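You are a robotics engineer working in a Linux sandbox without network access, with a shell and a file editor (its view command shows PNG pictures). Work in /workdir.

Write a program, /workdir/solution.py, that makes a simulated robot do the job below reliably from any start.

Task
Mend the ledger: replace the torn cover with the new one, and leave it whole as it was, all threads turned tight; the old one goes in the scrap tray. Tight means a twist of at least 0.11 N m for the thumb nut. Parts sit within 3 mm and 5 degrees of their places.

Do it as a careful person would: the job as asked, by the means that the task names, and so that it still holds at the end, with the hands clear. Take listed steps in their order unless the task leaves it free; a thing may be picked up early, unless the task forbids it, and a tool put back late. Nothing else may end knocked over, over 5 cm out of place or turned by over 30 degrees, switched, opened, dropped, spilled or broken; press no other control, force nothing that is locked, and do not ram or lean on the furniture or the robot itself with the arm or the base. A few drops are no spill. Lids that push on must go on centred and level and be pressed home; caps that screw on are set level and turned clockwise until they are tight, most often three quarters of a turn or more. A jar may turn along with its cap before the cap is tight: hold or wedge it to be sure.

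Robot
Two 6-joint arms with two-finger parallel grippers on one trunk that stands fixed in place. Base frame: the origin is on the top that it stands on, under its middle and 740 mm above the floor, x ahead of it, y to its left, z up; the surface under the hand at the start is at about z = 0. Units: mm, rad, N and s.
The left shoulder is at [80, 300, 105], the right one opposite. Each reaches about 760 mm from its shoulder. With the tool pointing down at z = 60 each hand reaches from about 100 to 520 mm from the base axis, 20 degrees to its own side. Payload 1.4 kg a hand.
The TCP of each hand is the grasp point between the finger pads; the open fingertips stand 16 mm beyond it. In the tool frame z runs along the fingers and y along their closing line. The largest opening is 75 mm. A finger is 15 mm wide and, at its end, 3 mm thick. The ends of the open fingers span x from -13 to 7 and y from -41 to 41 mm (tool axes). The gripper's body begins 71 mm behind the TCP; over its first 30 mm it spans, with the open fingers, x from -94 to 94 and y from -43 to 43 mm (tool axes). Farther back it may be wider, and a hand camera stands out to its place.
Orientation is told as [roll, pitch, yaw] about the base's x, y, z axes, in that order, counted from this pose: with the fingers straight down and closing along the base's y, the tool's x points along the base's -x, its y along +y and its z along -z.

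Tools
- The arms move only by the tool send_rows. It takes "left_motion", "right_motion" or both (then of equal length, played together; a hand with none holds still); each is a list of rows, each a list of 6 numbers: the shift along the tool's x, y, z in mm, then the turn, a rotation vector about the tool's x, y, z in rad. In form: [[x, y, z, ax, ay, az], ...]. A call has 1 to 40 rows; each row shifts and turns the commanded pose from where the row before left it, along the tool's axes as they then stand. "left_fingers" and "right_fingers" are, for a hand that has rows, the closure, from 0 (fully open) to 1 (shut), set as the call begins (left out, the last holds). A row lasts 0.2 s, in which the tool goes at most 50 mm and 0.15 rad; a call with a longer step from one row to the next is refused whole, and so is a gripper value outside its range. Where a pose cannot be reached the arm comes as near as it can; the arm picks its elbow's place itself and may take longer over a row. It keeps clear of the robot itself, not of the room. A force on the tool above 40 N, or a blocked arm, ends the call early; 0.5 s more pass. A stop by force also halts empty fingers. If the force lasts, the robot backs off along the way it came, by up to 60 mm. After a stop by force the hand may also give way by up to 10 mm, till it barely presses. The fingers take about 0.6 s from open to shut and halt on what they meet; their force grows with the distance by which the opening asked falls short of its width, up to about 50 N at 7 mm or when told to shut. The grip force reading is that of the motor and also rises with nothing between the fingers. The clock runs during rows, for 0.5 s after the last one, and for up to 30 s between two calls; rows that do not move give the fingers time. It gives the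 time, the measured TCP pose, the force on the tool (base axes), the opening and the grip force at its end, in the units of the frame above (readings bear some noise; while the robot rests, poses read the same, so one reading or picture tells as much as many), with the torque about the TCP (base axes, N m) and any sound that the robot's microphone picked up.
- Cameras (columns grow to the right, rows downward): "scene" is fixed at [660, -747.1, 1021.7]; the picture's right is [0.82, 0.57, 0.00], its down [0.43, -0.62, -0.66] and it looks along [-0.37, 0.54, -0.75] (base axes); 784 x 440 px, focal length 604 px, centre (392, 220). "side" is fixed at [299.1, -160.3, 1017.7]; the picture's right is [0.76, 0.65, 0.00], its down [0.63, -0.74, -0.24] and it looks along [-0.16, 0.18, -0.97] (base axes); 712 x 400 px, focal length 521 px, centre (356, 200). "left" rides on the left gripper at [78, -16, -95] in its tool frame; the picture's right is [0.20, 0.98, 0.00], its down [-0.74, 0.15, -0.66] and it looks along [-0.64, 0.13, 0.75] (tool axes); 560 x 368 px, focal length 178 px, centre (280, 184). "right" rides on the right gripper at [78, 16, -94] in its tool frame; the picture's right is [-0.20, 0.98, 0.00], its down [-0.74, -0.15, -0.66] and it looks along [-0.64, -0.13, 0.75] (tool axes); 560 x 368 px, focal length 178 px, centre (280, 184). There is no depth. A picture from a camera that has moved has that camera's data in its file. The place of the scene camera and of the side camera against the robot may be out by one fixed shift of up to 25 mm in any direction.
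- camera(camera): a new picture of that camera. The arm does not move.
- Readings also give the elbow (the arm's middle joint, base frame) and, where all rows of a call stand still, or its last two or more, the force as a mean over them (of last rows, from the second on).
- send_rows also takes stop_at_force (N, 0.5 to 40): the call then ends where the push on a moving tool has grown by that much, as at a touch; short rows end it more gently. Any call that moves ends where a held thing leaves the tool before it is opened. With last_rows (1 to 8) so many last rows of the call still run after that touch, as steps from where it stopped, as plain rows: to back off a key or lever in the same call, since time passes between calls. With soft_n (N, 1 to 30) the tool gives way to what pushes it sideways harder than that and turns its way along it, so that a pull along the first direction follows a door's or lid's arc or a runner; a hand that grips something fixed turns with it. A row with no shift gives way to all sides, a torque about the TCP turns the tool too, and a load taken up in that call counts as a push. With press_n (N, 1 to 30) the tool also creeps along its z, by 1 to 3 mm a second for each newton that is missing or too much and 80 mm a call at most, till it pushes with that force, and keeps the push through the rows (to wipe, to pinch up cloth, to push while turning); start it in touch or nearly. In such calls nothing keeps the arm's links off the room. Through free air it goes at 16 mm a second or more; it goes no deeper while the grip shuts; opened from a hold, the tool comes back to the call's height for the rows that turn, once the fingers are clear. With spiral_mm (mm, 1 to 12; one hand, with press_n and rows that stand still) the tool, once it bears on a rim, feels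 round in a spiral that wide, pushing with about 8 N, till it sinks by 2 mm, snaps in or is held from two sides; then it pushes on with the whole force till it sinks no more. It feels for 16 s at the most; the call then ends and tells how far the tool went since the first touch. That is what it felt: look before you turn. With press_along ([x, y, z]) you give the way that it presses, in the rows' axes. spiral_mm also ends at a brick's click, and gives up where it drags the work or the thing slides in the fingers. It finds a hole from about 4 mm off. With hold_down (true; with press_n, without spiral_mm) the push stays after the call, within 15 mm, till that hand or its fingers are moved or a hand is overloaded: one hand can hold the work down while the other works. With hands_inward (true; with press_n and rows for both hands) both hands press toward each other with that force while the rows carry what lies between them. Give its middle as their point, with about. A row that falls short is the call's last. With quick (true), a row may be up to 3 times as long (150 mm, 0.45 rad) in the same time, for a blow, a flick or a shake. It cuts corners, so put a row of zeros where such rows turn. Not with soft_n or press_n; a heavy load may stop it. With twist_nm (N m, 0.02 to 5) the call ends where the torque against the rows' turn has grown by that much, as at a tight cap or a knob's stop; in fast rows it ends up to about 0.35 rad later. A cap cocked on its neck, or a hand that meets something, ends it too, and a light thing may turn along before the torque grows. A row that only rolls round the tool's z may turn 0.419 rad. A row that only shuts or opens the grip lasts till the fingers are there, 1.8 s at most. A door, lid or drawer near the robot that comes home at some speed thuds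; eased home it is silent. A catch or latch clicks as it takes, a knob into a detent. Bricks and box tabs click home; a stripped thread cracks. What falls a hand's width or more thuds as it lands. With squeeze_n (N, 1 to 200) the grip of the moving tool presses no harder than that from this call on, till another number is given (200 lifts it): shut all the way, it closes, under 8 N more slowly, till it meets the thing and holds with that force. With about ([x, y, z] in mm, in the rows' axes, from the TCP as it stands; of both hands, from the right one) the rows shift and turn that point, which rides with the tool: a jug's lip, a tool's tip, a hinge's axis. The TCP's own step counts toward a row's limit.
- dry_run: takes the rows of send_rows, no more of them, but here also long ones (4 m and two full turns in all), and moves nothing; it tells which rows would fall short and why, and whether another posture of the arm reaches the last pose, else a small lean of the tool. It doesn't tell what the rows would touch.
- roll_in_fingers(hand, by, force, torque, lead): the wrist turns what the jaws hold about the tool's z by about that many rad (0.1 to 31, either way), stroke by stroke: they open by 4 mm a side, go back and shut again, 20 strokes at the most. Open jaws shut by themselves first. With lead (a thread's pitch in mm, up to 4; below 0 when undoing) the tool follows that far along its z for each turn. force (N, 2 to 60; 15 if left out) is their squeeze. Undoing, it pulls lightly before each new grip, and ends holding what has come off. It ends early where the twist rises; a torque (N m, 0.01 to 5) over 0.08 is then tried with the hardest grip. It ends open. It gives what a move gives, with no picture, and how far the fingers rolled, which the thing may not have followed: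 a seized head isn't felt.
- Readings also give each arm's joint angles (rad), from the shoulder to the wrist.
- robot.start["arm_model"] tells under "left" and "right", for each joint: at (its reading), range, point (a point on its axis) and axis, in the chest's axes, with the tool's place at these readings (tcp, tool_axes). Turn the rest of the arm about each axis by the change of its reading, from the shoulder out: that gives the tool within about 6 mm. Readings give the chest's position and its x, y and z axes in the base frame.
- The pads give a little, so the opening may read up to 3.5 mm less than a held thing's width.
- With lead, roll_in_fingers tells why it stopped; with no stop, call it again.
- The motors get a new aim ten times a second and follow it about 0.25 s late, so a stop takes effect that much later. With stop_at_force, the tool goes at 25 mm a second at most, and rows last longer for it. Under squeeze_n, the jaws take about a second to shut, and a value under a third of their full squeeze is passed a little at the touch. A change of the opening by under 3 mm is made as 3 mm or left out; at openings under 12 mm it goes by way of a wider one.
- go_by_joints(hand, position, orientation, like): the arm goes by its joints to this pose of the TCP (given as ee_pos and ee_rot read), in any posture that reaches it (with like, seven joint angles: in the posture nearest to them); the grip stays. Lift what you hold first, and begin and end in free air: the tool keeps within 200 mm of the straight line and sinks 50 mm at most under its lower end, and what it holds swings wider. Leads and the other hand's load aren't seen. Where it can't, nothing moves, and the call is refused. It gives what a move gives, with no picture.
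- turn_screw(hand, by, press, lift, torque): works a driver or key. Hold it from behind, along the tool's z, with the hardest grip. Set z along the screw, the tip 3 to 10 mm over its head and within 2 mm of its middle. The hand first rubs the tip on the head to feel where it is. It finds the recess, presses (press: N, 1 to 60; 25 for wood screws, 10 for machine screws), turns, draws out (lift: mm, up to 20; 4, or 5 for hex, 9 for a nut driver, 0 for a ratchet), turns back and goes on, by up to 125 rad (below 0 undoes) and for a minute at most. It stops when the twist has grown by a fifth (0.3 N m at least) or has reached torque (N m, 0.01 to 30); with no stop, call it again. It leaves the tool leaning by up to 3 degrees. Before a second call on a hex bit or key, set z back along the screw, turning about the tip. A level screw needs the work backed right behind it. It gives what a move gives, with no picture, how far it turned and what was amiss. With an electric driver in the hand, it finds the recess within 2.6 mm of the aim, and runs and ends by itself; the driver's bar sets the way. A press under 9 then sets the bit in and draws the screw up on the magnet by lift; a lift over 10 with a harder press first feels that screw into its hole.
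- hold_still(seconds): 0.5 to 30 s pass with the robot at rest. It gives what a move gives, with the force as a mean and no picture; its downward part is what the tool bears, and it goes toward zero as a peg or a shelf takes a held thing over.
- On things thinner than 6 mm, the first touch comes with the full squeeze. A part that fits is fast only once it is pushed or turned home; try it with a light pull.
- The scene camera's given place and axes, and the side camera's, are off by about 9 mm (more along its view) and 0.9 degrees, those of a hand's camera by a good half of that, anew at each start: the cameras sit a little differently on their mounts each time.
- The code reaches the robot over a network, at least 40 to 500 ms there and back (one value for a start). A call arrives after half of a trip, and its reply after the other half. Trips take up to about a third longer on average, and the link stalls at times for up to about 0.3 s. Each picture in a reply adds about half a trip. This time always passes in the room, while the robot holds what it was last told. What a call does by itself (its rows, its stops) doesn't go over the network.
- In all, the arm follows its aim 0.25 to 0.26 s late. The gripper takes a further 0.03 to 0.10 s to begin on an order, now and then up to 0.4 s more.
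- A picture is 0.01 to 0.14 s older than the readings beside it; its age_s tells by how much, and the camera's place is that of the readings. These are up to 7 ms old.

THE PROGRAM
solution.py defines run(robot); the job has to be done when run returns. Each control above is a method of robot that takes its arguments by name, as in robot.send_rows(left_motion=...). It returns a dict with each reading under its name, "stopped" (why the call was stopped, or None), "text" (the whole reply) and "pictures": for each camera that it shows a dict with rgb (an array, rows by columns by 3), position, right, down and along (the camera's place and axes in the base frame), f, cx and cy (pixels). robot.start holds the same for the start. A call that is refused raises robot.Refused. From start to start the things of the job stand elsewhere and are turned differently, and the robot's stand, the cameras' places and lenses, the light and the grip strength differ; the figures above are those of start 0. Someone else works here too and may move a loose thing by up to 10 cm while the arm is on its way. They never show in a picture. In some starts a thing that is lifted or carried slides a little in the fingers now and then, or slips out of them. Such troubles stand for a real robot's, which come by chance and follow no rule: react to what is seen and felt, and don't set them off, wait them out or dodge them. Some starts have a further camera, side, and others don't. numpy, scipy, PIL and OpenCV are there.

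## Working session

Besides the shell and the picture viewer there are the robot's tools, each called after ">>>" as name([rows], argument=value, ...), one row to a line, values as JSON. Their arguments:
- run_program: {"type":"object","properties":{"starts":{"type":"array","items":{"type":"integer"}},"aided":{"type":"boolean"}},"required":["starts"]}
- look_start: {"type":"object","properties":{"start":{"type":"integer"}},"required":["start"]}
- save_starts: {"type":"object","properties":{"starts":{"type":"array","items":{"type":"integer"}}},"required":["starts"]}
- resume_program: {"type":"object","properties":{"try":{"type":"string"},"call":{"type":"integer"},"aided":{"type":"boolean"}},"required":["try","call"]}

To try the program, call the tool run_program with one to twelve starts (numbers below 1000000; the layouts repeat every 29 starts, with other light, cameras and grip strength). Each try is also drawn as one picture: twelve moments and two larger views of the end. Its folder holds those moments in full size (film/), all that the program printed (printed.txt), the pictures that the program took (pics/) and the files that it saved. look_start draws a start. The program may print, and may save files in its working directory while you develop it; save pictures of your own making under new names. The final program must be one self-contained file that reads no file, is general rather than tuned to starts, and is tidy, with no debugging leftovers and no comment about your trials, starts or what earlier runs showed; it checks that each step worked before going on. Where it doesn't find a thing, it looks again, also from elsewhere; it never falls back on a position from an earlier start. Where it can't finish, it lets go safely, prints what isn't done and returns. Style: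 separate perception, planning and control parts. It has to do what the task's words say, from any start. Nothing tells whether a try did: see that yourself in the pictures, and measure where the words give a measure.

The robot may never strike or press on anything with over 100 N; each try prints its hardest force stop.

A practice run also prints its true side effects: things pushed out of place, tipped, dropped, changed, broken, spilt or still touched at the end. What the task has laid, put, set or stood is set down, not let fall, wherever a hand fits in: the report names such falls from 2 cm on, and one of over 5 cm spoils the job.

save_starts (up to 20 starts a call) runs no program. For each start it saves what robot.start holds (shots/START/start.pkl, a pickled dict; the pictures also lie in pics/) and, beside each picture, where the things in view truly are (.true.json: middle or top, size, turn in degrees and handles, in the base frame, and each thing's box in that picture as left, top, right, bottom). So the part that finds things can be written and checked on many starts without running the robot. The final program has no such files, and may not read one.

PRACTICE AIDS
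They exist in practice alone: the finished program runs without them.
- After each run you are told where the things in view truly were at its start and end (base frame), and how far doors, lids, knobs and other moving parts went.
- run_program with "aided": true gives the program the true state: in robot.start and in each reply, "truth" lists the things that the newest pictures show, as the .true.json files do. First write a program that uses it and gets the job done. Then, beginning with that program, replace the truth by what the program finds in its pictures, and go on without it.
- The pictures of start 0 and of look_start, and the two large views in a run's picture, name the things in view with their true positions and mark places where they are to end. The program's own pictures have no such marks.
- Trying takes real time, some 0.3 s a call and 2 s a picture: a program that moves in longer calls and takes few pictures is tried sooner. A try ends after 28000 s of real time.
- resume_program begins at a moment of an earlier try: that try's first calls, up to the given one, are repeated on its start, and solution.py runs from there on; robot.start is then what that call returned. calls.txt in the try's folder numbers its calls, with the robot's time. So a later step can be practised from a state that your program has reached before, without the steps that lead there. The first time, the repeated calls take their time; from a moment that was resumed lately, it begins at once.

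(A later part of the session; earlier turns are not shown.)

```bash
cd /workdir && cat src/g_world.py src/e_search.py
```

```text
# =====================================================================================
# Perception, fourth part: keeping track of the things
# =====================================================================================

class View(Picture):
    """A hand camera's picture, placed by the joint angles at which it was taken."""

    def __init__(self, data, side, angles, opening, calibration):
        super().__init__(data)
        self.side, self.angles, self.calibration = side, angles, calibration
        self.place()
        for body in hand_bodies(opening):
            self.hide(apply(inverse(calibration.mount(side)), body))

    def place(self):
        self.pose = self.calibration.tool(self.side, self.angles) @ self.calibration.mount(self.side)

    def masked(self, bodies):
        """A copy of the view, placed anew, with these bodies masked as well."""
        self.place()
        view = copy.copy(self)
        view.hidden = self.hidden.copy()
        for body in bodies:
            view.hide(apply(inverse(view.pose), body), grow=1)
        return view


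class World:
    """What is known of the table and of the things on it."""

    def __init__(self, calibration):
        self.calibration = calibration
        self.covers = self.torn, self.new = make_cover(torn=True), make_cover(torn=False)
        self.ledger, self.tray = make_ledger(), make_tray()
        self.nuts = [make_nut() for _ in POSTS]
        self.plan = Plan(5.0)
        self.robot_solids = robot_solids([chain.foot for chain in calibration.chains.values()])
        self.green = np.zeros(self.plan.shape, bool)
        self.lain = ndimage.binary_dilation(sum(map(self.plan.footprint, self.robot_solids)), iterations=7)
        self.nut_heights = [NUT_SEAT, NUT_SEAT]     # at each post; None while it has no nut
        self.note_on_ledger(self.torn)

    @property
    def cover(self):
        """The cover that sits on the posts."""
        return self.new if self.new.on_ledger else self.torn

    def post_place(self, post):
        return apply(self.ledger.pose, POSTS[post])

    def is_scrapped(self):
        """Whether the torn cover lies flat within the tray's walls."""
        if self.torn.pose is None or self.torn.astray or abs(self.torn.level - TRAY_FLOOR) > 1:
            return False
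        corners = np.vstack(self.torn.boxes(inverse(self.tray.pose) @ self.torn.pose))
        return bool((np.abs(corners[:, :2]) < TRAY_HALF + 3).all())

    def note_on_ledger(self, cover):
        dress_cover(cover, self.nut_heights)
        cover.level, cover.astray = PAGES_HEIGHT, False

    def note_nut(self, post, height):
        self.nut_heights[post] = height
        self.note_on_ledger(self.cover)

    def note_fall(self, thing):
        """Books a thing that left the hand as lying on whatever is under it."""
        heights = self.terrain(thing).heights[self.plan.cells(apply(thing.pose, thing.underside()))]
        thing.level = min(float(np.median(heights)), NUT_SEAT)
        thing.pose = flattened(thing.pose, thing.level)

    def placed(self):
        things = [self.torn, self.new, self.ledger, self.tray] + self.nuts
        return [thing for thing in things if thing.pose is not None]

    def solids(self, *without):
        return [box for thing in self.placed() if thing not in without for box in thing.boxes(thing.pose)]

    def note_table(self, view):
        view.place()
        self.green |= self.plan.tinted(view, 0.0, ["green"])[0] > 0

    def terrain(self, *without):
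        """The terrain without these things. Once the table is mapped, what lies on it adds to the map."""
        for thing in self.placed() if self.green.any() else []:
            if not thing.astray:
                self.lain |= ndimage.binary_dilation(self.plan.footprint(np.vstack(thing.boxes(thing.pose))))
        return Terrain(self.plan, self.green, self.lain, self.robot_solids + self.solids(*without))

    def sight(self, view, thing, loaded=False):
        """Finds the thing in the view, where it was or wherever its colour shows, and notes its pose.

        A loaded arm sags more than the calibration knows, so nothing is learnt from its views.
        """
        view = view.masked(self.in_the_way(thing))
        best = self.fit_nut(view, thing) if thing in self.nuts else self.best_fit(view, thing, loaded)
        if best is None:
            return False
        is_clear = best.matched > 60 and best.share > 0.85 and best.is_firm and best.range < 440
        if is_clear and thing in self.covers and not (loaded or thing.astray):
            self.learn(view, thing, best)
        pose = view.pose @ best.pose
        thing.pose = pose if thing.astray else flattened(pose, thing.level)
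        if thing.on_ledger:
            self.ledger.pose = flattened(pose, 0)
        return True

    def best_fit(self, view, thing, loaded=False):
        def merit(fit):
            """A fit counts less if the thing would have turned round or gone far."""
            pose = view.pose @ fit.pose
            was = pose if thing.pose is None else thing.pose
            is_turned, is_far = pose[:3, 0] @ was[:3, 0] < 0, distance(pose, was) > 130
            return fit.merit * (0.85 if is_turned else 1.0) * (0.4 if is_far else 1.0)

        fits = [] if thing.pose is None else [self.fit(view, thing, thing.pose, 3, loaded)]
        if fits and self.bears_out(fits[0], view, thing):
            return fits[0]
        changes = [flat_pose(0, 0, 0, turn) @ shift(x) for turn in (0, np.pi) for x in (0, -20)]
        if thing in self.nuts:
            changes = [flat_pose(0, 0, 0, k * np.pi / 6) for k in range(6 if thing.is_on_side else 1)]
        if thing is self.tray:
            changes = [shift(x, y) for x in (-14, 0, 14) for y in (-14, 0, 14)]
        guesses = [place @ change for place in rough_places(view, thing, thing.level) for change in changes]
        if thing in self.covers and thing.astray:
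            terrain, steps = self.terrain(thing), (-20, 0, 20)
            guesses += [thing.pose @ shift(x, y) for x in steps for y in steps]
            guesses = [terrain.resting(thing, guess) for guess in guesses]
        fits += [self.fit(view, thing, guess, 15, loaded) for guess in guesses]
        return max((fit for fit in fits if self.is_credible(fit, view, thing)), key=merit, default=None)

    def fit_nut(self, view, nut):
        """The best fit of a nut, which also tells which way up it lies; or None."""
        was = copy.copy(nut)
        for is_on_side in (True, False) if nut.astray or nut.is_on_side else (False,):
            dress_nut(nut, is_on_side)
            fit = self.best_fit(view, nut)
            if fit is None:
                continue
            if not is_on_side:
                is_top_shown = view.shows(apply(fit.pose, box_corners((-3, -3, 12), (3, 3, 14)))).all()
                nut.is_upright = not shows_hole(view, fit.pose) if is_top_shown else was.is_upright
            elif self.is_turned_round(view, nut, fit):
                fit.pose = fit.pose @ flat_pose(0, 0, 0, np.pi)
            return fit
        vars(nut).update(vars(was))
        return self.fit_leaning_nut(view, nut) if nut.astray and not nut.is_on_side else None

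    def fit_leaning_nut(self, view, nut):
        """A fallen nut may lean on a post. It then counts as level, with its top where that is seen."""
        fit = fit_outline(nut.outline, view, inverse(view.pose) @ nut.pose, (3, 3, 4, 0.3, 0.3, 1e-3), 1)
        top = apply(view.pose @ fit.pose, (0, 0, NUT_HEIGHT))
        fit.pose = inverse(view.pose) @ flat_pose(*top - (0, 0, NUT_HEIGHT), yaw_of(nut.pose))
        return fit if fit.matched > 16 and self.is_credible(fit, view, nut) else None

    def is_turned_round(self, view, nut, fit):
        """Whether the x of a lying nut's fit points away from its hole: as seen, or else as known."""
        centre = fit.pose @ shift(z=NUT_RADIUS)
        eye = inverse(centre)[:3, 3]
        if abs(eye[0]) < 0.35 * np.linalg.norm(eye):
            return nut.pose is not None and (view.pose @ centre)[:3, 0] @ nut.pose[:3, 0] < 0
        facing_up = centre @ make_pose(turn=(0, np.sign(eye[0]) * np.pi / 2, 0)) @ shift(z=-NUT_HEIGHT / 2)
        return shows_hole(view, facing_up) != (eye[0] > 0)

    def fit(self, view, thing, guess, leeway, loaded):
        doubt = self.calibration.doubt(view.side, view.angles, guess)
        spread = 1.5 * doubt + (leeway, leeway, 0, 0, 0, leeway / 100)
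        if loaded:
            spread += (0, 0, 1.0, 0.003, 0.003, 0)
        if thing.astray:
            slant = 0 if thing in self.nuts else 0.15
            spread += (leeway, leeway, 20, slant, slant, 0)
        stage = 0 if spread[:3].max() > 7 else 1
        fit = fit_outline(thing.outline, view, inverse(view.pose) @ guess, spread, stage)
        if thing.astray and thing in self.nuts:
            fit.pose = inverse(view.pose) @ self.grounded(thing, view.pose @ fit.pose, view.pose[:3, 3])
        return fit

    def grounded(self, nut, pose, eye):
        """The pose of a fallen nut, moved along the line of sight onto what it lies on, if that is near."""
        solids, sight = self.solids(nut), apply(pose, (0, 0, nut.face)) - eye
        levels = [0] + [box[:, 2].max() for box in solids]
        for rise in sorted(np.subtract(levels, pose[2, 3]), key=abs):
            moved = shift(*sight * rise / sight[2]) @ pose
            under = [box[:, 2].max() for box in solids if side_gaps(box, moved[:3, 3]) < 0]
            if abs(rise) < 20 and abs(max(under, default=0) - moved[2, 3]) < 0.5:
                return moved
        return pose

    def in_the_way(self, thing):
        """The corners of the solids that stand higher than this thing lies; a fallen cover lies on top."""
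        if thing.astray and thing in self.covers:
            return []
        return [box for box in self.solids(thing) if box[:, 2].max() > thing.level + thing.face + 1]

    def is_hidden(self, view, thing):
        """Whether other things leave too little of this one in view to find it."""
        view = view.masked(self.in_the_way(thing))
        edges = thing.outline.seen_from(view, inverse(view.pose) @ thing.pose)
        return len(edges.points) < 1.2 * thing.least_edges

    def bears_out(self, fit, view, thing):
        """Whether a fit leaves no doubt that the thing is where it was."""
        if fit.share > 0.9 and self.is_credible(fit, view, thing):
            return True
        is_ample = fit.share > 0.86 and fit.matched > 0.7 * thing.least_edges
        is_near = distance(view.pose @ fit.pose, thing.pose) < 5
        return is_ample and is_near and not (thing.astray and thing.is_on_side)

    def is_credible(self, fit, view, thing):
        """It takes most of the edges, and a place that is neither in the air nor another thing's."""
        pose, least_share = view.pose @ fit.pose, 0.8
        if fit.matched > 80:    # a cover's rim shows badly against anything but the table
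            least_share = 0.64 if thing.astray or thing.level == TRAY_FLOOR else 0.73
        if fit.matched < thing.least_edges or fit.share < least_share or fit.range > 490 or not fit.is_firm:
            return False
        if thing in self.covers and shows_blue(view, fit.pose) != (thing.tint == "blue"):
            return False
        is_grounded = not thing.astray or -8 < pose[2, 3] < POST_HEIGHT + 12
        return is_grounded and not self.is_taken(pose, thing)

    def is_taken(self, pose, thing):
        """Whether another thing leaves this one no room at this pose."""
        def is_rival(other):
            is_beside = abs(other.level - thing.level) < 1 and not (thing.astray or other.astray)
            return other is not thing and (is_beside or thing in self.nuts and other in self.nuts)

        return any(distance(pose, other.pose) < 0.85 * (thing.half.min() + other.half.min())
                   for other in filter(is_rival, self.placed()))

    def learn(self, view, cover, fit):
        """Hands a sighting to the calibration; a cover that has moved becomes a new landmark."""
        seen = view.pose @ fit.pose
        if cover.landmark is not None:
            miss = twist_of(inverse(self.calibration.landmarks[cover.landmark]) @ seen)
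            limit = 4 * self.calibration.doubt(view.side, view.angles, seen) + 2
            if (np.abs(miss[:2]) > limit[:2]).any() or abs(miss[5]) > 0.15:
                cover.landmark = None
        if cover.landmark is None:
            cover.landmark = self.calibration.new_landmark(flattened(seen, cover.level))
        self.calibration.add(view.side, view.angles, fit, cover.landmark)
        view.place()

    def sight_held(self, view, thing, hold):
        """The pose in the tool's axes of a thing that is in the hand, or None; it is then masked."""
        mount, seen = self.calibration.mount(view.side), None
        outline, least_share = thing.outline, 0.62
        spreads = [(2, 4, 3, 0.04, 0.04, 0.01), (6, 12, 20, 0.15, 0.25, 0.02)]
        if thing in self.nuts:
            outline, least_share = held_nut_outline(), 0.74
            spreads = [] if thing.is_on_side else [(1, 0.3, 2.5, 1e-3, 0.05, 1e-3)]
        for stage, spread in zip((1, 0), spreads):
            fit = fit_outline(outline, view, inverse(mount) @ hold, spread, stage)
            if fit.share > least_share and fit.matched > 0.7 * thing.least_edges:
                seen = hold = mount @ fit.pose
                break
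        for box in thing.boxes(inverse(mount) @ hold):
            view.hide(box, grow=3)
        return seen

    def sight_nut_on_post(self, view, post):
        """The height of the underside of the nut on this post, or None if none is seen there."""
        view.place()
        fits = [fit_outline(nut_outline(), view,
                            inverse(view.pose) @ shift(*self.post_place(post)[:2], height),
                            (0.5, 0.5, 4, 0.004, 0.004, 1e-3), 1) for height in (NUT_SEAT, NUT_FREE)]
        fit = max(fits, key=lambda fit: fit.merit)
        return (view.pose @ fit.pose)[2, 3] if fit.share > 0.7 and fit.matched > 7 else None


# =====================================================================================
# Perception, second part: colours on a plan of the table
# =====================================================================================

class Plan:
    """A grid over all of the table that the arms can work on; rows go with x, columns with y."""

    LOW, HIGH = np.array([-40.0, -660.0]), np.array([640.0, 660.0])

    def __init__(self, cell):
        self.cell = cell
        axes = [np.arange(low, high, cell) for low, high in zip(self.LOW, self.HIGH)]
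        self.places = np.stack(np.meshgrid(*axes, indexing="ij"), -1)
        self.shape = self.places.shape[:2]

    def cells(self, points):
        cells = np.round((np.asarray(points)[..., :2] - self.LOW) / self.cell).astype(int)
        return tuple(np.moveaxis(np.clip(cells, 0, np.array(self.shape) - 1), -1, 0))

    def footprint(self, corners):
        mask = np.zeros(self.shape, np.uint8)
        cells = ((corners[:, :2] - self.LOW) / self.cell)[:, ::-1]
        cv2.fillConvexPoly(mask, cv2.convexHull(np.round(cells * 16).astype(np.int32)), 1, shift=4)
        return mask > 0

    def tinted(self, picture, z, tints):
        """For each tint, the cells that show it if what the picture shows lies at height z."""
        points = np.concatenate([self.places, np.full((*self.shape, 1), z)], -1)
        seen = apply(inverse(picture.pose), points)
        steep = np.linalg.norm(seen, axis=-1) < 3.2 * (picture.pose[2, 3] - z)
        pixels = picture.project(seen).astype(np.float32)
        chroma = cv2.remap(picture.chroma, pixels[..., 0], pixels[..., 1], cv2.INTER_LINEAR)
        shown = picture.shows(seen) & steep
        return [(shown & has_tint(chroma, tint)).astype(np.float32) for tint in tints]


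def has_tint(chroma, tint):
    wanted, leeway = TINTS[tint]
    if tint in ("grey", "white"):
        return np.linalg.norm(chroma - wanted, axis=-1) < leeway
    ratio = (chroma[..., 0] + 1j * chroma[..., 1]) / complex(*wanted)
    return (np.abs(np.angle(ratio)) < leeway) & (np.abs(ratio) > 0.6)


def rough_places(picture, thing, level, count=2):
    """Poses at which a patch of the thing's colour and size stands out from the table."""
    is_round = thing.half[0] == thing.half[1]
    plan = Plan(2.5 if is_round else 6.0)
    own, table = plan.tinted(picture, level + thing.face, (thing.tint, "green"))
    reach = int(np.linalg.norm(thing.half) / plan.cell) + 6
    offsets = np.moveaxis(np.mgrid[-reach:reach + 1, -reach:reach + 1], 0, -1) * plan.cell
    yaws = np.radians([0] if is_round else range(0, 180, 9))
    scores = []
    for yaw in yaws:
        beyond = (np.abs(offsets @ rotation((0, 0, yaw))[:2, :2]) - thing.half).max(-1) / plan.cell
        inside, around = beyond <= 0, (beyond > 1) & (beyond <= 4)
        inside, around = (inside / inside.sum(), around / around.sum())
        scores.append(cv2.filter2D(own, -1, inside - around, borderType=cv2.BORDER_CONSTANT)
                      + cv2.filter2D(table, -1, around / 3 - inside, borderType=cv2.BORDER_CONSTANT))
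    best, best_yaw = np.max(scores, axis=0), yaws[np.argmax(scores, axis=0)]
    poses = []
    for _ in range(count):
        cell = np.unravel_index(best.argmax(), best.shape)
        if best[cell] < (0.55 if is_round else 0.25):
            break
        poses.append(flat_pose(*plan.places[cell], level, best_yaw[cell]))
        best[np.linalg.norm(plan.places - plan.places[cell], axis=-1) < 1.2 * thing.half[0] + 8] = 0
    return poses


class Terrain:
    """Heights on the table. What is neither bare table nor a known thing counts as tall."""

    TALL = 118.0

    def __init__(self, plan, green, lain, solids):
        """green: the cells seen as bare table; lain: those that a known thing covers or has covered."""
        self.plan, self.solids, self.top = plan, solids, np.zeros(plan.shape, bool)
        table = green | ndimage.binary_dilation(lain)
        if green.any():
            patches, _ = ndimage.label(table)
            self.top = plan.footprint(plan.places[patches == np.bincount(patches[table]).argmax()])
        tall = ndimage.binary_opening(self.top & ~table, iterations=3)
        self.heights = np.zeros(plan.shape)
        for corners in solids:
            cells = plan.footprint(corners)
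            self.heights[cells] = np.maximum(self.heights[cells], corners[:, 2].max())
        self.padded = ndimage.grey_dilation(self.heights, size=(5, 5))
        self.padded[ndimage.binary_dilation(tall, iterations=4) & ~lain] = self.TALL
        self.heights[ndimage.binary_dilation(tall, iterations=2) & ~lain] = self.TALL
        self.room = ndimage.distance_transform_edt(self.top & (self.heights == 0)) * plan.cell
        self.from_tall = ndimage.distance_transform_edt(self.heights < self.TALL) * plan.cell

    def tight(self, cells=0):
        """The same terrain with safety margins of only so many cells round its solids."""
        terrain = copy.copy(self)
        terrain.padded = ndimage.grey_dilation(self.heights, size=2 * cells + 1)
        return terrain

    def cleared(self, faces, least_height):
        """The same terrain with nothing of this height on these faces, each given by points on it."""
        terrain = copy.copy(self)
        within = ndimage.binary_dilation(sum(map(self.plan.footprint, faces)))
        terrain.padded = np.where(within & (self.padded > least_height), 0, self.padded)
        return terrain

    def resting(self, cover, pose):
        """The pose that a cover takes, on what is under it, when it falls at this pose's place."""
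        flat = flattened(pose, 0)
        cells = self.plan.footprint(apply(flat, cover.underside())) & (self.heights < self.TALL)
        places = (self.plan.places[cells] - flat[:2, 3]) @ flat[:2, :2]
        plane = linprog((10, 0, 1), -np.c_[places, np.ones(len(places))], -self.heights[cells],
                        bounds=((-0.4, 0.4), (-0.4, 0.4), (0, None))).x
        return flat @ make_pose((0, 0, plane[2]), np.arctan((plane[1], -plane[0], 0)))

    def is_open(self, point):
        """Whether a thing of the job could lie at this point."""
        cell = self.plan.cells(point)
        return bool(self.top[cell] and self.heights[cell] < self.TALL)

    def headroom(self, points):
        """How far the lowest of these points is over what stands under or close beside it."""
        return float((points[..., 2] - self.padded[self.plan.cells(points)]).min())

    def clearance(self, points):
        """How far these points are from anything tall, or from a known solid that reaches up to them."""
        gaps = [side_gaps(box, points[points[:, 2] < box[:, 2].max()]) for box in self.solids]
        return float(np.concatenate(gaps + [self.from_tall[self.plan.cells(points)]]).min())

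    def elbow_room(self, points):
        """How far these points are from anything that is not bare table."""
        return float(self.room[self.plan.cells(points)].min())
```

```bash
cd /workdir && cat src/j_task.py
```

```text
# =====================================================================================
# The job
# =====================================================================================

class Hands:
    """The two arms with their cameras: going somewhere, finding a thing, carrying it."""

    def __init__(self, robot):
        self.robot = robot
        chains = {side: Chain(robot.start, side) for side in ("left", "right")}
        self.calibration = Calibration(robot.start, chains)
        self.world = World(self.calibration)
        self.arms = {side: Arm(robot, side, self.world) for side in chains}
        self.reaches = [arm.reach for arm in self.arms.values()]
        self.is_surveyed = False
        self.practised = set()

    def survey(self):
        """Maps the table, finds the big things, and learns from them where the hands truly are."""
        world, views = self.world, []
        for side in self.arms:
            fingers = fit_outline(fingers_outline(side), Picture(self.robot.start["pictures"][side]),
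                                  inverse(self.calibration.mount(side)), (4.5, 2.7, 4.5) + (0.005,) * 3)
            if fingers.share > 0.6:
                self.calibration.add(side, None, fingers)
        for arm in self.arms.values():
            for pose in survey_poses(arm.reach):
                self.travel(arm, pose)
                views.append(arm.view())
                for cover in world.covers:
                    world.sight(views[-1], cover)
            self.park(arm)
        for view in views:
            world.note_table(view)
            if view.side == "left" or world.tray.pose is None:
                world.sight(view, world.tray)
        for thing in (world.torn, world.new, world.tray):
            if thing.pose is None:
                self.find(thing)
        for side in self.arms:      # a landmark that both have seen makes the two arms agree
            if not self.calibration.has_seen(side, world.torn.landmark):
                self.inspect(world.torn, world.torn.pose[:3, 3], [side], views=2)
        self.is_surveyed = True

    def use(self, side):
        """The arm of this side, once the other one is out of its way."""
        for arm in self.arms.values():
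            if arm.side != side:
                self.park(arm)
        return self.arms[side]

    def park(self, arm):
        if not arm.is_parked:
            self.travel(arm, arm.reach.home)
            arm.is_parked = True

    def rise(self, arm):
        """Lifts the hand straight up; at the end of its reach, it then draws in to get higher."""
        for drawn_in, enough in ((0, HOVER - 6), (15, HOVER - 25), (30, HOVER - 25)):
            pose = shift(*-drawn_in * heading(arm.reach.bearing(arm.pose[:3, 3]))) @ arm.pose
            angles = highest_over(arm.reach, pose, HOVER, min(0, arm.reach.ease_of(arm.angles) - 0.02))
            if pose[2, 3] < enough and angles is not None:
                arm.glide([self.calibration.tool(arm.side, angles)], stride=10)

    def travel(self, arm, goal, opening=None):
        self.rise(arm)
        if arm.was_stopped and arm.pose[2, 3] > 65:
            arm.reset_command()
        poses = route(arm.reach, arm.angles, goal, self.world.terrain(), max(arm.opening, opening or 0))
        if poses is None:
            raise Trouble(f"the {arm.side} hand has no clear way to {goal[:3, 3].round()}")
        arm.trim = np.zeros(6)
        arm.glide(poses, stride=35, opening=opening)

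    def look(self, arm, thing):
        view = arm.view()
        is_seen = self.world.sight(view, thing)
        self.world.note_table(view)
        return is_seen

    def inspect(self, thing, point, sides=None, views=1):
        """Goes to look at a place till the thing has been seen so many times."""
        seen = 0
        nearest = min(self.reaches, key=lambda reach: reach.range_to(point))
        for side in sides or [nearest.side]:
            arm = self.use(side)
            for tries, pose in enumerate(viewing_poses(arm.reach, point, self.world.terrain())):
                try:
                    self.travel(arm, pose)
                except Trouble:
                    continue
                seen += self.look(arm, thing)
                if seen >= views or tries - seen >= 1:
                    break
        return seen > 0

    def find(self, thing):
        """Looks where the thing was, then where the fixed cameras show its colour, then everywhere."""
        if thing.pose is not None and self.inspect(thing, thing.pose[:3, 3]):
            return
        for arm in self.arms.values():
            self.park(arm)
        for camera in self.robot.start["pictures"].keys() & {"scene", "side"}:
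            picture = Picture(self.robot.camera(camera=camera)["pictures"][camera])
            for place in rough_places(picture, thing, thing.level, count=3):
                if self.world.terrain().is_open(place[:3, 3]) and self.inspect(thing, place[:3, 3]):
                    return
        for side in self.arms:
            arm = self.use(side)
            for pose in survey_poses(arm.reach):
                self.travel(arm, pose)
                if self.look(arm, thing):
                    self.inspect(thing, thing.pose[:3, 3])
                    return
        raise Trouble(f"the {thing.name} is nowhere to be seen")

    def practise(self, side, cover):
        """Before an arm first touches anything, it looks at a cover from several sides."""
        if side not in self.practised:
            if not self.inspect(cover, apply(cover.pose, (30, 0, 0)), [side], views=5):
                self.find(cover)
            self.practised.add(side)

    def close_in(self, arm, thing, grip_for, opening):
        """Brings the open fingers round a thing, looking on the way whether it is still there."""
        def check(leeway):
            aim, view = grip_for(), arm.view()
            is_there = self.world.sight(view, thing) or self.world.is_hidden(view, thing)
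            if not is_there or distance(aim, grip_for()) > leeway:
                raise Trouble(f"the {thing.name} is not where it was")
            return distance(aim, grip_for())

        self.travel(arm, hover_over(arm.reach, grip_for()), opening)
        if arm.pose[2, 3] > grip_for()[2, 3] + 34:
            arm.glide([shift(z=26) @ grip_for()], stride=12)
        if check(25) > 3:
            arm.glide([shift(z=22) @ grip_for()], stride=10)
        arm.glide([shift(z=7) @ grip_for()], stride=6)
        if not thing.is_on_side:        # the hand's shadow now hides a lying nut's bright band
            check(4)
        arm.settle(shift(z=3.5) @ grip_for(), 1.0, 4)
        arm.follow([grip_for()], stride=2, rest=1)
        if arm.pose[2, 3] > grip_for()[2, 3] + 2:
            arm.feel(shift(z=-2) @ grip_for(), 4)

    def pick(self, arm, thing, grip_for, opening, squeeze):
        self.close_in(arm, thing, grip_for, opening)
        if not arm.shut(squeeze):
            raise Trouble(f"the fingers did not close on the {thing.name}")
        if thing in self.world.nuts:    # the pads square a lying nut, by its faces or across them
            yaw = tool_yaw(arm.pose) + np.pi / 2 * (arm.opening < 18)
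            is_reversed = thing.is_on_side and heading(yaw) @ thing.pose[:3, 0] < 0
            thing.pose = flat_pose(*thing.pose[:3, 3], yaw + np.pi * is_reversed)
        hold = inverse(arm.pose) @ thing.pose
        if thing in self.world.nuts:
            hold[1, 3] = 0
        elif not thing.astray:
            thing.refuge = thing.pose @ shift(-26 if thing.on_ledger else 0)
        arm.take(thing, hold)

    def carry(self, arm, goal):
        """Lifts the held thing and takes it low over the table to above the goal."""
        def path():
            for least_ease in (Reach.STRICT, Reach.LENIENT, 2 * Reach.LENIENT):
                poses = carry_path(arm.reach, arm.held, arm.hold, start, goal, terrain, least_ease)
                if poses is not None:
                    return poses
            raise Trouble(f"there is no way to carry the {arm.held.name}")

        start, terrain = arm.pose @ arm.hold, self.world.terrain()
        start = flattened(start, start[2, 3])
        arm.trim = np.zeros(6)
        arm.glide([shift(z=3) @ path()[0]], stride=4)
        arm.check_hold()
        poses = path()
        arm.settle(poses[0], 2.5, 2)
        arm.glide(poses, stride=20)
        return arm.check_hold()

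    def approach(self, arm, target, place_for):
        """Carries the held thing to a place by its target, and finds the target anew from there."""
        for _ in range(3):
            before = target.pose
            if not self.world.sight(self.carry(arm, place_for()), target, arm.held not in self.world.nuts):
                break
            if distance(before, target.pose) < 20:
                return
        raise Trouble(f"the {target.name} is not where it was")

    def set_down(self, arm, goal, opening):
        """Lowers the held thing till it bears on what is at the goal's height, and leaves it there."""
        tool = goal @ inverse(arm.hold)
        if arm.pose[2, 3] > tool[2, 3] + 16 and arm.feel(shift(z=8) @ tool, 9, stride=5):
            raise Trouble(f"something is in the way of the {arm.held.name}")
        arm.settle(shift(z=6) @ tool, 2.0, 3)
        for _ in range(2):
            arm.feel(shift(z=-5) @ tool, 4)
            if arm.pose[2, 3] < tool[2, 3] + 2:
                break
        thing = arm.let_go()
        thing.level = goal[2, 3]
        thing.pose = flattened(thing.pose, thing.level)
        arm.open(opening)
        self.rise(arm)
        if not self.look(arm, thing):
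            thing.astray = True
            raise Trouble(f"the {thing.name} does not lie as it was put")

    def put_aside(self, arm, taker=None):
        """Puts a held cover back, or a held nut where the taker's hand can get it or roll it over."""
        def suits(pose):
            if thing.is_upright:
                return next(nut_grips((taker or arm).reach, pose, terrain), None) is not None
            return any(plan_tipping(reach, pose, thing.is_on_side, terrain, 5) for reach in self.reaches)

        world, thing, terrain = self.world, arm.held, self.world.terrain()
        goal = thing.refuge
        if thing in world.nuts:
            goal = nut_rest(arm.reach, thing, arm.hold, arm.pose @ arm.hold, terrain,
                            world.new.pose[:2, 3], suits)
        if goal is None:
            raise Trouble(f"there is no room for the {thing.name}")
        self.carry(arm, goal)
        self.set_down(arm, goal, 42)

    def clear_hands(self):
        """Leaves both hands empty, open and lifted; what one holds is first set down."""
        for arm in self.arms.values():
            if arm.held is not None:
                try:
                    self.put_aside(arm)
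                except Trouble as trouble:
                    print(trouble)
            if arm.held is not None:
                arm.feel(shift(z=-(arm.pose @ arm.hold)[2, 3] - 4) @ arm.pose, 6)
                arm.let_go(astray=True)
            if not arm.is_parked:
                arm.open(max(42, arm.opening))
                self.rise(arm)
        for thing in self.world.placed():
            if thing.astray:
                self.world.note_fall(thing)


class Job(Hands):
    """Mending the ledger. Each step starts from what is known now, so it can be tried again."""

    def __init__(self, robot):
        super().__init__(robot)
        self.tight, self.crossed = set(), set()     # posts
        self.false_starts = Counter()
        self.is_checked = False

    def turner_at(self, post):
        sweep = plan_sweep(self.reaches, self.world.cover, post, self.world.terrain())
        if sweep is None:
            raise Trouble("no hand has room to turn the nut")
        if sweep.side not in self.practised:
            self.practise(sweep.side, self.world.cover)
            return self.turner_at(post)
        return NutTurner(self.use(sweep.side), post, sweep)

    def reach_round_nut(self, post):
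        """Puts the open fingers round the nut on this post."""
        turner = self.turner_at(post)
        self.close_in(turner.arm, self.world.cover, lambda: turner.grip(turner.sweep.view), NUT_OPENING)
        turner.arm.trim = np.zeros(6)
        if turner.look() is None and not turner.arm.shut(turner.SQUEEZE):
            nut = self.world.nuts[post]
            nut.pose, nut.astray = shift(*self.world.post_place(post)), True
            self.world.note_nut(post, None)
            raise Trouble("the nut is not on its post")
        return turner

    def take_nut_off(self, post):
        turner = self.reach_round_nut(post)
        turner.undo()
        self.crossed.discard(post)
        self.put_aside(turner.arm)

    def pick_nut(self, nut, arms):
        """Picks a loose nut up with the first of these arms that can; gives that arm."""
        terrain = self.world.terrain(nut)
        side, grip = plan_nut_pick([arm.reach for arm in arms], nut, terrain)
        if grip is None:
            raise Trouble("no hand can take the thumb nut")
        from_nut = shift(*-nut.pose[:3, 3]) @ grip
        self.practise(side, self.world.new)
        if finger_room(grip, terrain) < 8:
            self.inspect(nut, nut.pose[:3, 3], [side])
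        self.pick(self.use(side), nut, lambda: shift(*nut.pose[:3, 3]) @ from_nut, NUT_OPENING, 30)
        return self.arms[side]

    def recover_nut(self, post):
        """Takes a nut that has fallen to a good place on the table, and turns it the right way up."""
        world, nut = self.world, self.world.nuts[post]
        if nut.is_upright and np.linalg.norm(nut.pose[:2, 3] - world.post_place(post)[:2]) < 6:
            nut.pose, nut.astray = None, False
            return world.note_nut(post, NUT_FREE)
        for arm in [] if nut.astray else self.arms.values():
            tipping = plan_tipping(arm.reach, nut.pose, nut.is_on_side, world.terrain(nut).tight(), 2)
            if tipping is not None:
                self.practise(arm.side, world.new)
                return self.tip_nut(self.use(arm.side), nut, *tipping)
        self.put_aside(self.pick_nut(nut, self.arms.values()))

    def tip_nut(self, arm, nut, yaw, first_pitch, last_pitch):
        """Turns a nut in the fingers' tips till it falls onto its side, or from there onto its hole."""
        def grip(height, pitch):
            return pitched_grip(nut.pose[:3, 3] + (0, 0, height), yaw, pitch)

        way = yaw if last_pitch > first_pitch else yaw + np.pi
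        middle = NUT_RADIUS if nut.is_on_side else NUT_HEIGHT / 2
        self.close_in(arm, nut, lambda: grip(middle, first_pitch), NUT_OPENING)
        if nut.is_on_side and heading(way) @ nut.pose[:3, 0] < 0:
            raise Trouble("the thumb nut has its hole on the other side")
        nut.astray = True
        if not arm.shut(20):
            raise Trouble("the fingers did not close on the thumb nut")
        arm.glide([grip(20, pitch) for pitch in np.linspace(first_pitch, last_pitch, 10)], stride=5)
        arm.settle(grip(NUT_RADIUS + 3.5, last_pitch), 1.2, 4)
        arm.feel(grip(NUT_RADIUS - 1, last_pitch), 3)
        arm.open(30)
        arm.trim = np.zeros(6)
        arm.glide([grip(45, pitch) for pitch in np.linspace(last_pitch, 0, 6)], stride=8, opening=NUT_OPENING)
        nut.pose, nut.astray = flat_pose(*nut.pose[:3, 3], way) @ shift(5), False
        dress_nut(nut, not nut.is_on_side)
        self.rise(arm)
        if not self.look(arm, nut):
            nut.astray = True
            raise Trouble("the thumb nut did not fall as it should")

    def slide_cover(self, cover):
        """Presses the fingertips on a cover whose bar no hand can take, and slides it into the open."""
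        move = plan_slide(self.reaches, cover, self.world.terrain(cover))
        if move is None:
            raise Trouble(f"no hand can bring the {cover.name} to its place")
        self.practise(move.side, cover)
        arm = self.use(move.side)
        self.close_in(arm, cover, lambda: cover.pose @ move.grip, BAR_OPENING)
        start, cover.landmark = cover.pose, None
        length = distance(start, move.goal)
        way = (move.goal - start)[:3, 3] / length
        for lead in np.arange(0, 1.6 * length + 25, 10):    # the soft joints leave the tool far behind
            depth = min(5 + lead / 15, 9)
            arm.follow([shift(*lead * way - (0, 0, depth)) @ start @ move.grip], stride=3, rest=2)
            self.world.sight(arm.view(), cover, loaded=True)
            if (cover.pose - start)[:3, 3] @ way > length - 4:
                break
        arm.glide([down_pose(arm.pose[:3, 3] + (0, 0, 25), tool_yaw(arm.pose))], stride=5)
        self.rise(arm)
        if not self.look(arm, cover) or distance(cover.pose, start) < 8:
            raise Trouble(f"the {cover.name} did not slide as it should")

    def bring_cover(self, cover, goals):
        """Picks the cover up with a hand that can take it to one of the goals; gives that arm and move.

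        If need be, it is first slid out of a corner, or set down within this hand's reach.
        """
        for _ in range(6):
            plan = partial(plan_cover_move, self.reaches, cover, goals, self.world.terrain(cover))
            move = plan(Reach.STRICT) or plan(-Reach.STRICT)
            if move is None:
                self.slide_cover(cover)
                continue
            if move.side not in self.practised:
                self.practise(move.side, cover)
                continue
            arm = self.use(move.side)
            self.pick(arm, cover, lambda: cover.pose @ move.grip, BAR_OPENING, 45)
            dress_cover(cover)
            if move.is_last:
                return arm, move
            self.carry(arm, move.goal)
            self.set_down(arm, move.goal, 40)
        raise Trouble(f"the {cover.name} gets no nearer to its place")

    def scrap_torn_cover(self):
        world = self.world

        def goals():
            return [world.tray.pose @ flat_pose(0, 0, TRAY_FLOOR, turn) @ shift(x=-4) for turn in (0, np.pi)]

        def goal():
            return min(goals(), key=lambda goal: abs(wrap(yaw_of(goal) - yaw_of(move.goal))))

        self.find(world.tray)
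        arm, move = self.bring_cover(world.torn, goals())
        self.approach(arm, world.tray, lambda: peek_pose(arm.held, goal(), move.grip, world.terrain()))
        arm.glide([flattened(goal(), TRAY_HEIGHT + CLEARANCE) @ inverse(arm.hold)], stride=12)
        self.set_down(arm, goal(), 36)
        if not world.is_scrapped():
            raise Trouble("the torn cover does not lie in the tray")

    def fit_new_cover(self):
        world, cover = self.world, self.world.new

        def goal():
            return flattened(world.ledger.pose, PAGES_HEIGHT)

        self.find(world.ledger)
        arm, move = self.bring_cover(cover, [goal()])
        for _ in range(3):
            self.approach(arm, world.ledger, lambda: peek_pose(arm.held, goal(), move.grip, world.terrain()))
            if self.seat_cover(arm):
                break
        else:
            raise Trouble("the new cover does not go onto the posts")
        arm.let_go().pose = goal()
        world.note_on_ledger(cover)
        arm.open(40)
        self.rise(arm)
        if not (self.look(arm, cover) or self.inspect(cover, cover.pose[:3, 3], [arm.side])):
            dress_cover(cover)
            cover.astray = True
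            raise Trouble("the new cover does not lie flat on the pages")

    def seat_cover(self, arm):
        """Lowers the held cover and rubs it home over the posts; tells whether it got there."""
        def tool_at(z, x=0.0, y=0.0, turn=0.0):
            return (flattened(self.world.ledger.pose, z) @ flat_pose(BAR_MIDDLE + x, y, 0, turn)
                    @ shift(-BAR_MIDDLE) @ inverse(hold))

        hold = arm.hold
        arm.glide([tool_at(POST_HEIGHT + 10), tool_at(POST_HEIGHT + 6)], stride=8)
        arm.check_hold()
        hold, centre = arm.hold, np.zeros(3)
        arm.settle(tool_at(POST_HEIGHT + 3), 0.5, 8)
        arm.follow([tool_at(POST_HEIGHT - 10)], stride=1.5, rest=1)
        for count in range(12):
            cover = inverse(self.world.ledger.pose) @ arm.pose @ arm.hold
            holes = apply(cover, POSTS)
            if holes[:, 2].max() > POST_HEIGHT - 2.5:
                if count >= 5:
                    break
                centre -= 0.7 * np.r_[(holes - POSTS).mean(0)[:2], yaw_of(cover)]
            is_home = holes[:, 2].max() < PAGES_HEIGHT + 2.5
            strokes = centre + rubbing_strokes(count) * (0.4 if is_home else 1.0)
            arm.follow([tool_at(holes[:, 2].mean() - 11, *stroke) for stroke in strokes], stride=2.8, rest=1)
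            if is_home:
                return True
            arm.check_hold()
        return False

    def put_nut_on(self, post):
        world, turner = self.world, self.turner_at(post)
        arm, yaw = turner.arm, turner.sweep.view
        arms = sorted(self.arms.values(), key=lambda other: other is not arm)
        picker = self.pick_nut(world.nuts[post], arms)
        if picker is not arm:
            return self.put_aside(picker, taker=arm)
        self.approach(arm, world.new, lambda: flat_pose(*world.post_place(post)[:2], POST_HEIGHT + 16, yaw))
        if not turner.start_thread(self.false_starts[post]):
            self.false_starts[post] += 1
            raise Trouble("the nut does not take on its thread")
        self.tighten_nut(post, turner)

    def tighten_nut(self, post, turner=None):
        turner = turner or self.reach_round_nut(post)
        is_seated = turner.tighten()
        (self.tight if is_seated else self.crossed).add(post)
        self.rise(turner.arm)
        if not is_seated:
            raise Trouble("the nut has jammed above its seat")

    def check_work(self):
        for thing in (self.world.tray, self.world.torn, self.world.new):
            self.find(thing)
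        self.is_checked = self.world.is_scrapped()

    def next_step(self):
        """The step that is due, its arguments and the things that it relies on; None at the end."""
        world = self.world
        if not self.is_surveyed:
            return self.survey, (), []
        for post, nut in enumerate(world.nuts):
            if nut.astray or not nut.is_upright:
                return self.recover_nut, (post,), [nut]
        for post, height in enumerate(world.nut_heights):
            if height is not None and (world.torn.on_ledger or post in self.crossed):
                return self.take_nut_off, (post,), [world.cover]
        if not world.is_scrapped():
            return self.scrap_torn_cover, (), [world.torn]
        if not world.new.on_ledger:
            return self.fit_new_cover, (), [world.new]
        for post, height in enumerate(world.nut_heights):
            if height is None:
                return self.put_nut_on, (post,), [world.new, world.nuts[post]]
            if post not in self.tight:
                return self.tighten_nut, (post,), [world.new]
        return None if self.is_checked else (self.check_work, (), [])

    def left_undone(self):
        world = self.world
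        parts = (("the torn cover is not in the scrap tray", world.is_scrapped()),
                 ("the new cover is not on the ledger", world.new.on_ledger),
                 ("the thumb nuts are not both tight on the new cover", len(self.tight) == len(POSTS)))
        return [part for part, is_done in parts if not is_done]

    def mend(self):
        """Does step after step. After a trouble it clears the hands and finds the things anew."""
        attempts, is_in_doubt = Counter(), False
        while max(attempts.values(), default=0) < 9:
            name = "clear_hands"
            try:
                if is_in_doubt:
                    self.clear_hands()
                if self.next_step() is None:
                    break
                step, arguments, things = self.next_step()
                name = step.__name__, arguments
                if is_in_doubt:
                    for thing in things:
                        self.find(thing)
                    is_in_doubt = False
                    continue
                step(*arguments)
            except Exception as trouble:
                print(trouble if isinstance(trouble, Trouble) else repr(trouble))
                is_in_doubt = True
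            attempts[name] += 1

    def finish(self):
        try:
            self.clear_hands()
            for arm in self.arms.values():
                self.park(arm)
        except Trouble as trouble:
            print(trouble)
        undone = self.left_undone()
        print("Not done: " + "; ".join(undone) if undone else "The ledger is mended.")


def run(robot):
    job = Job(robot)
    job.mend()
    job.finish()
```

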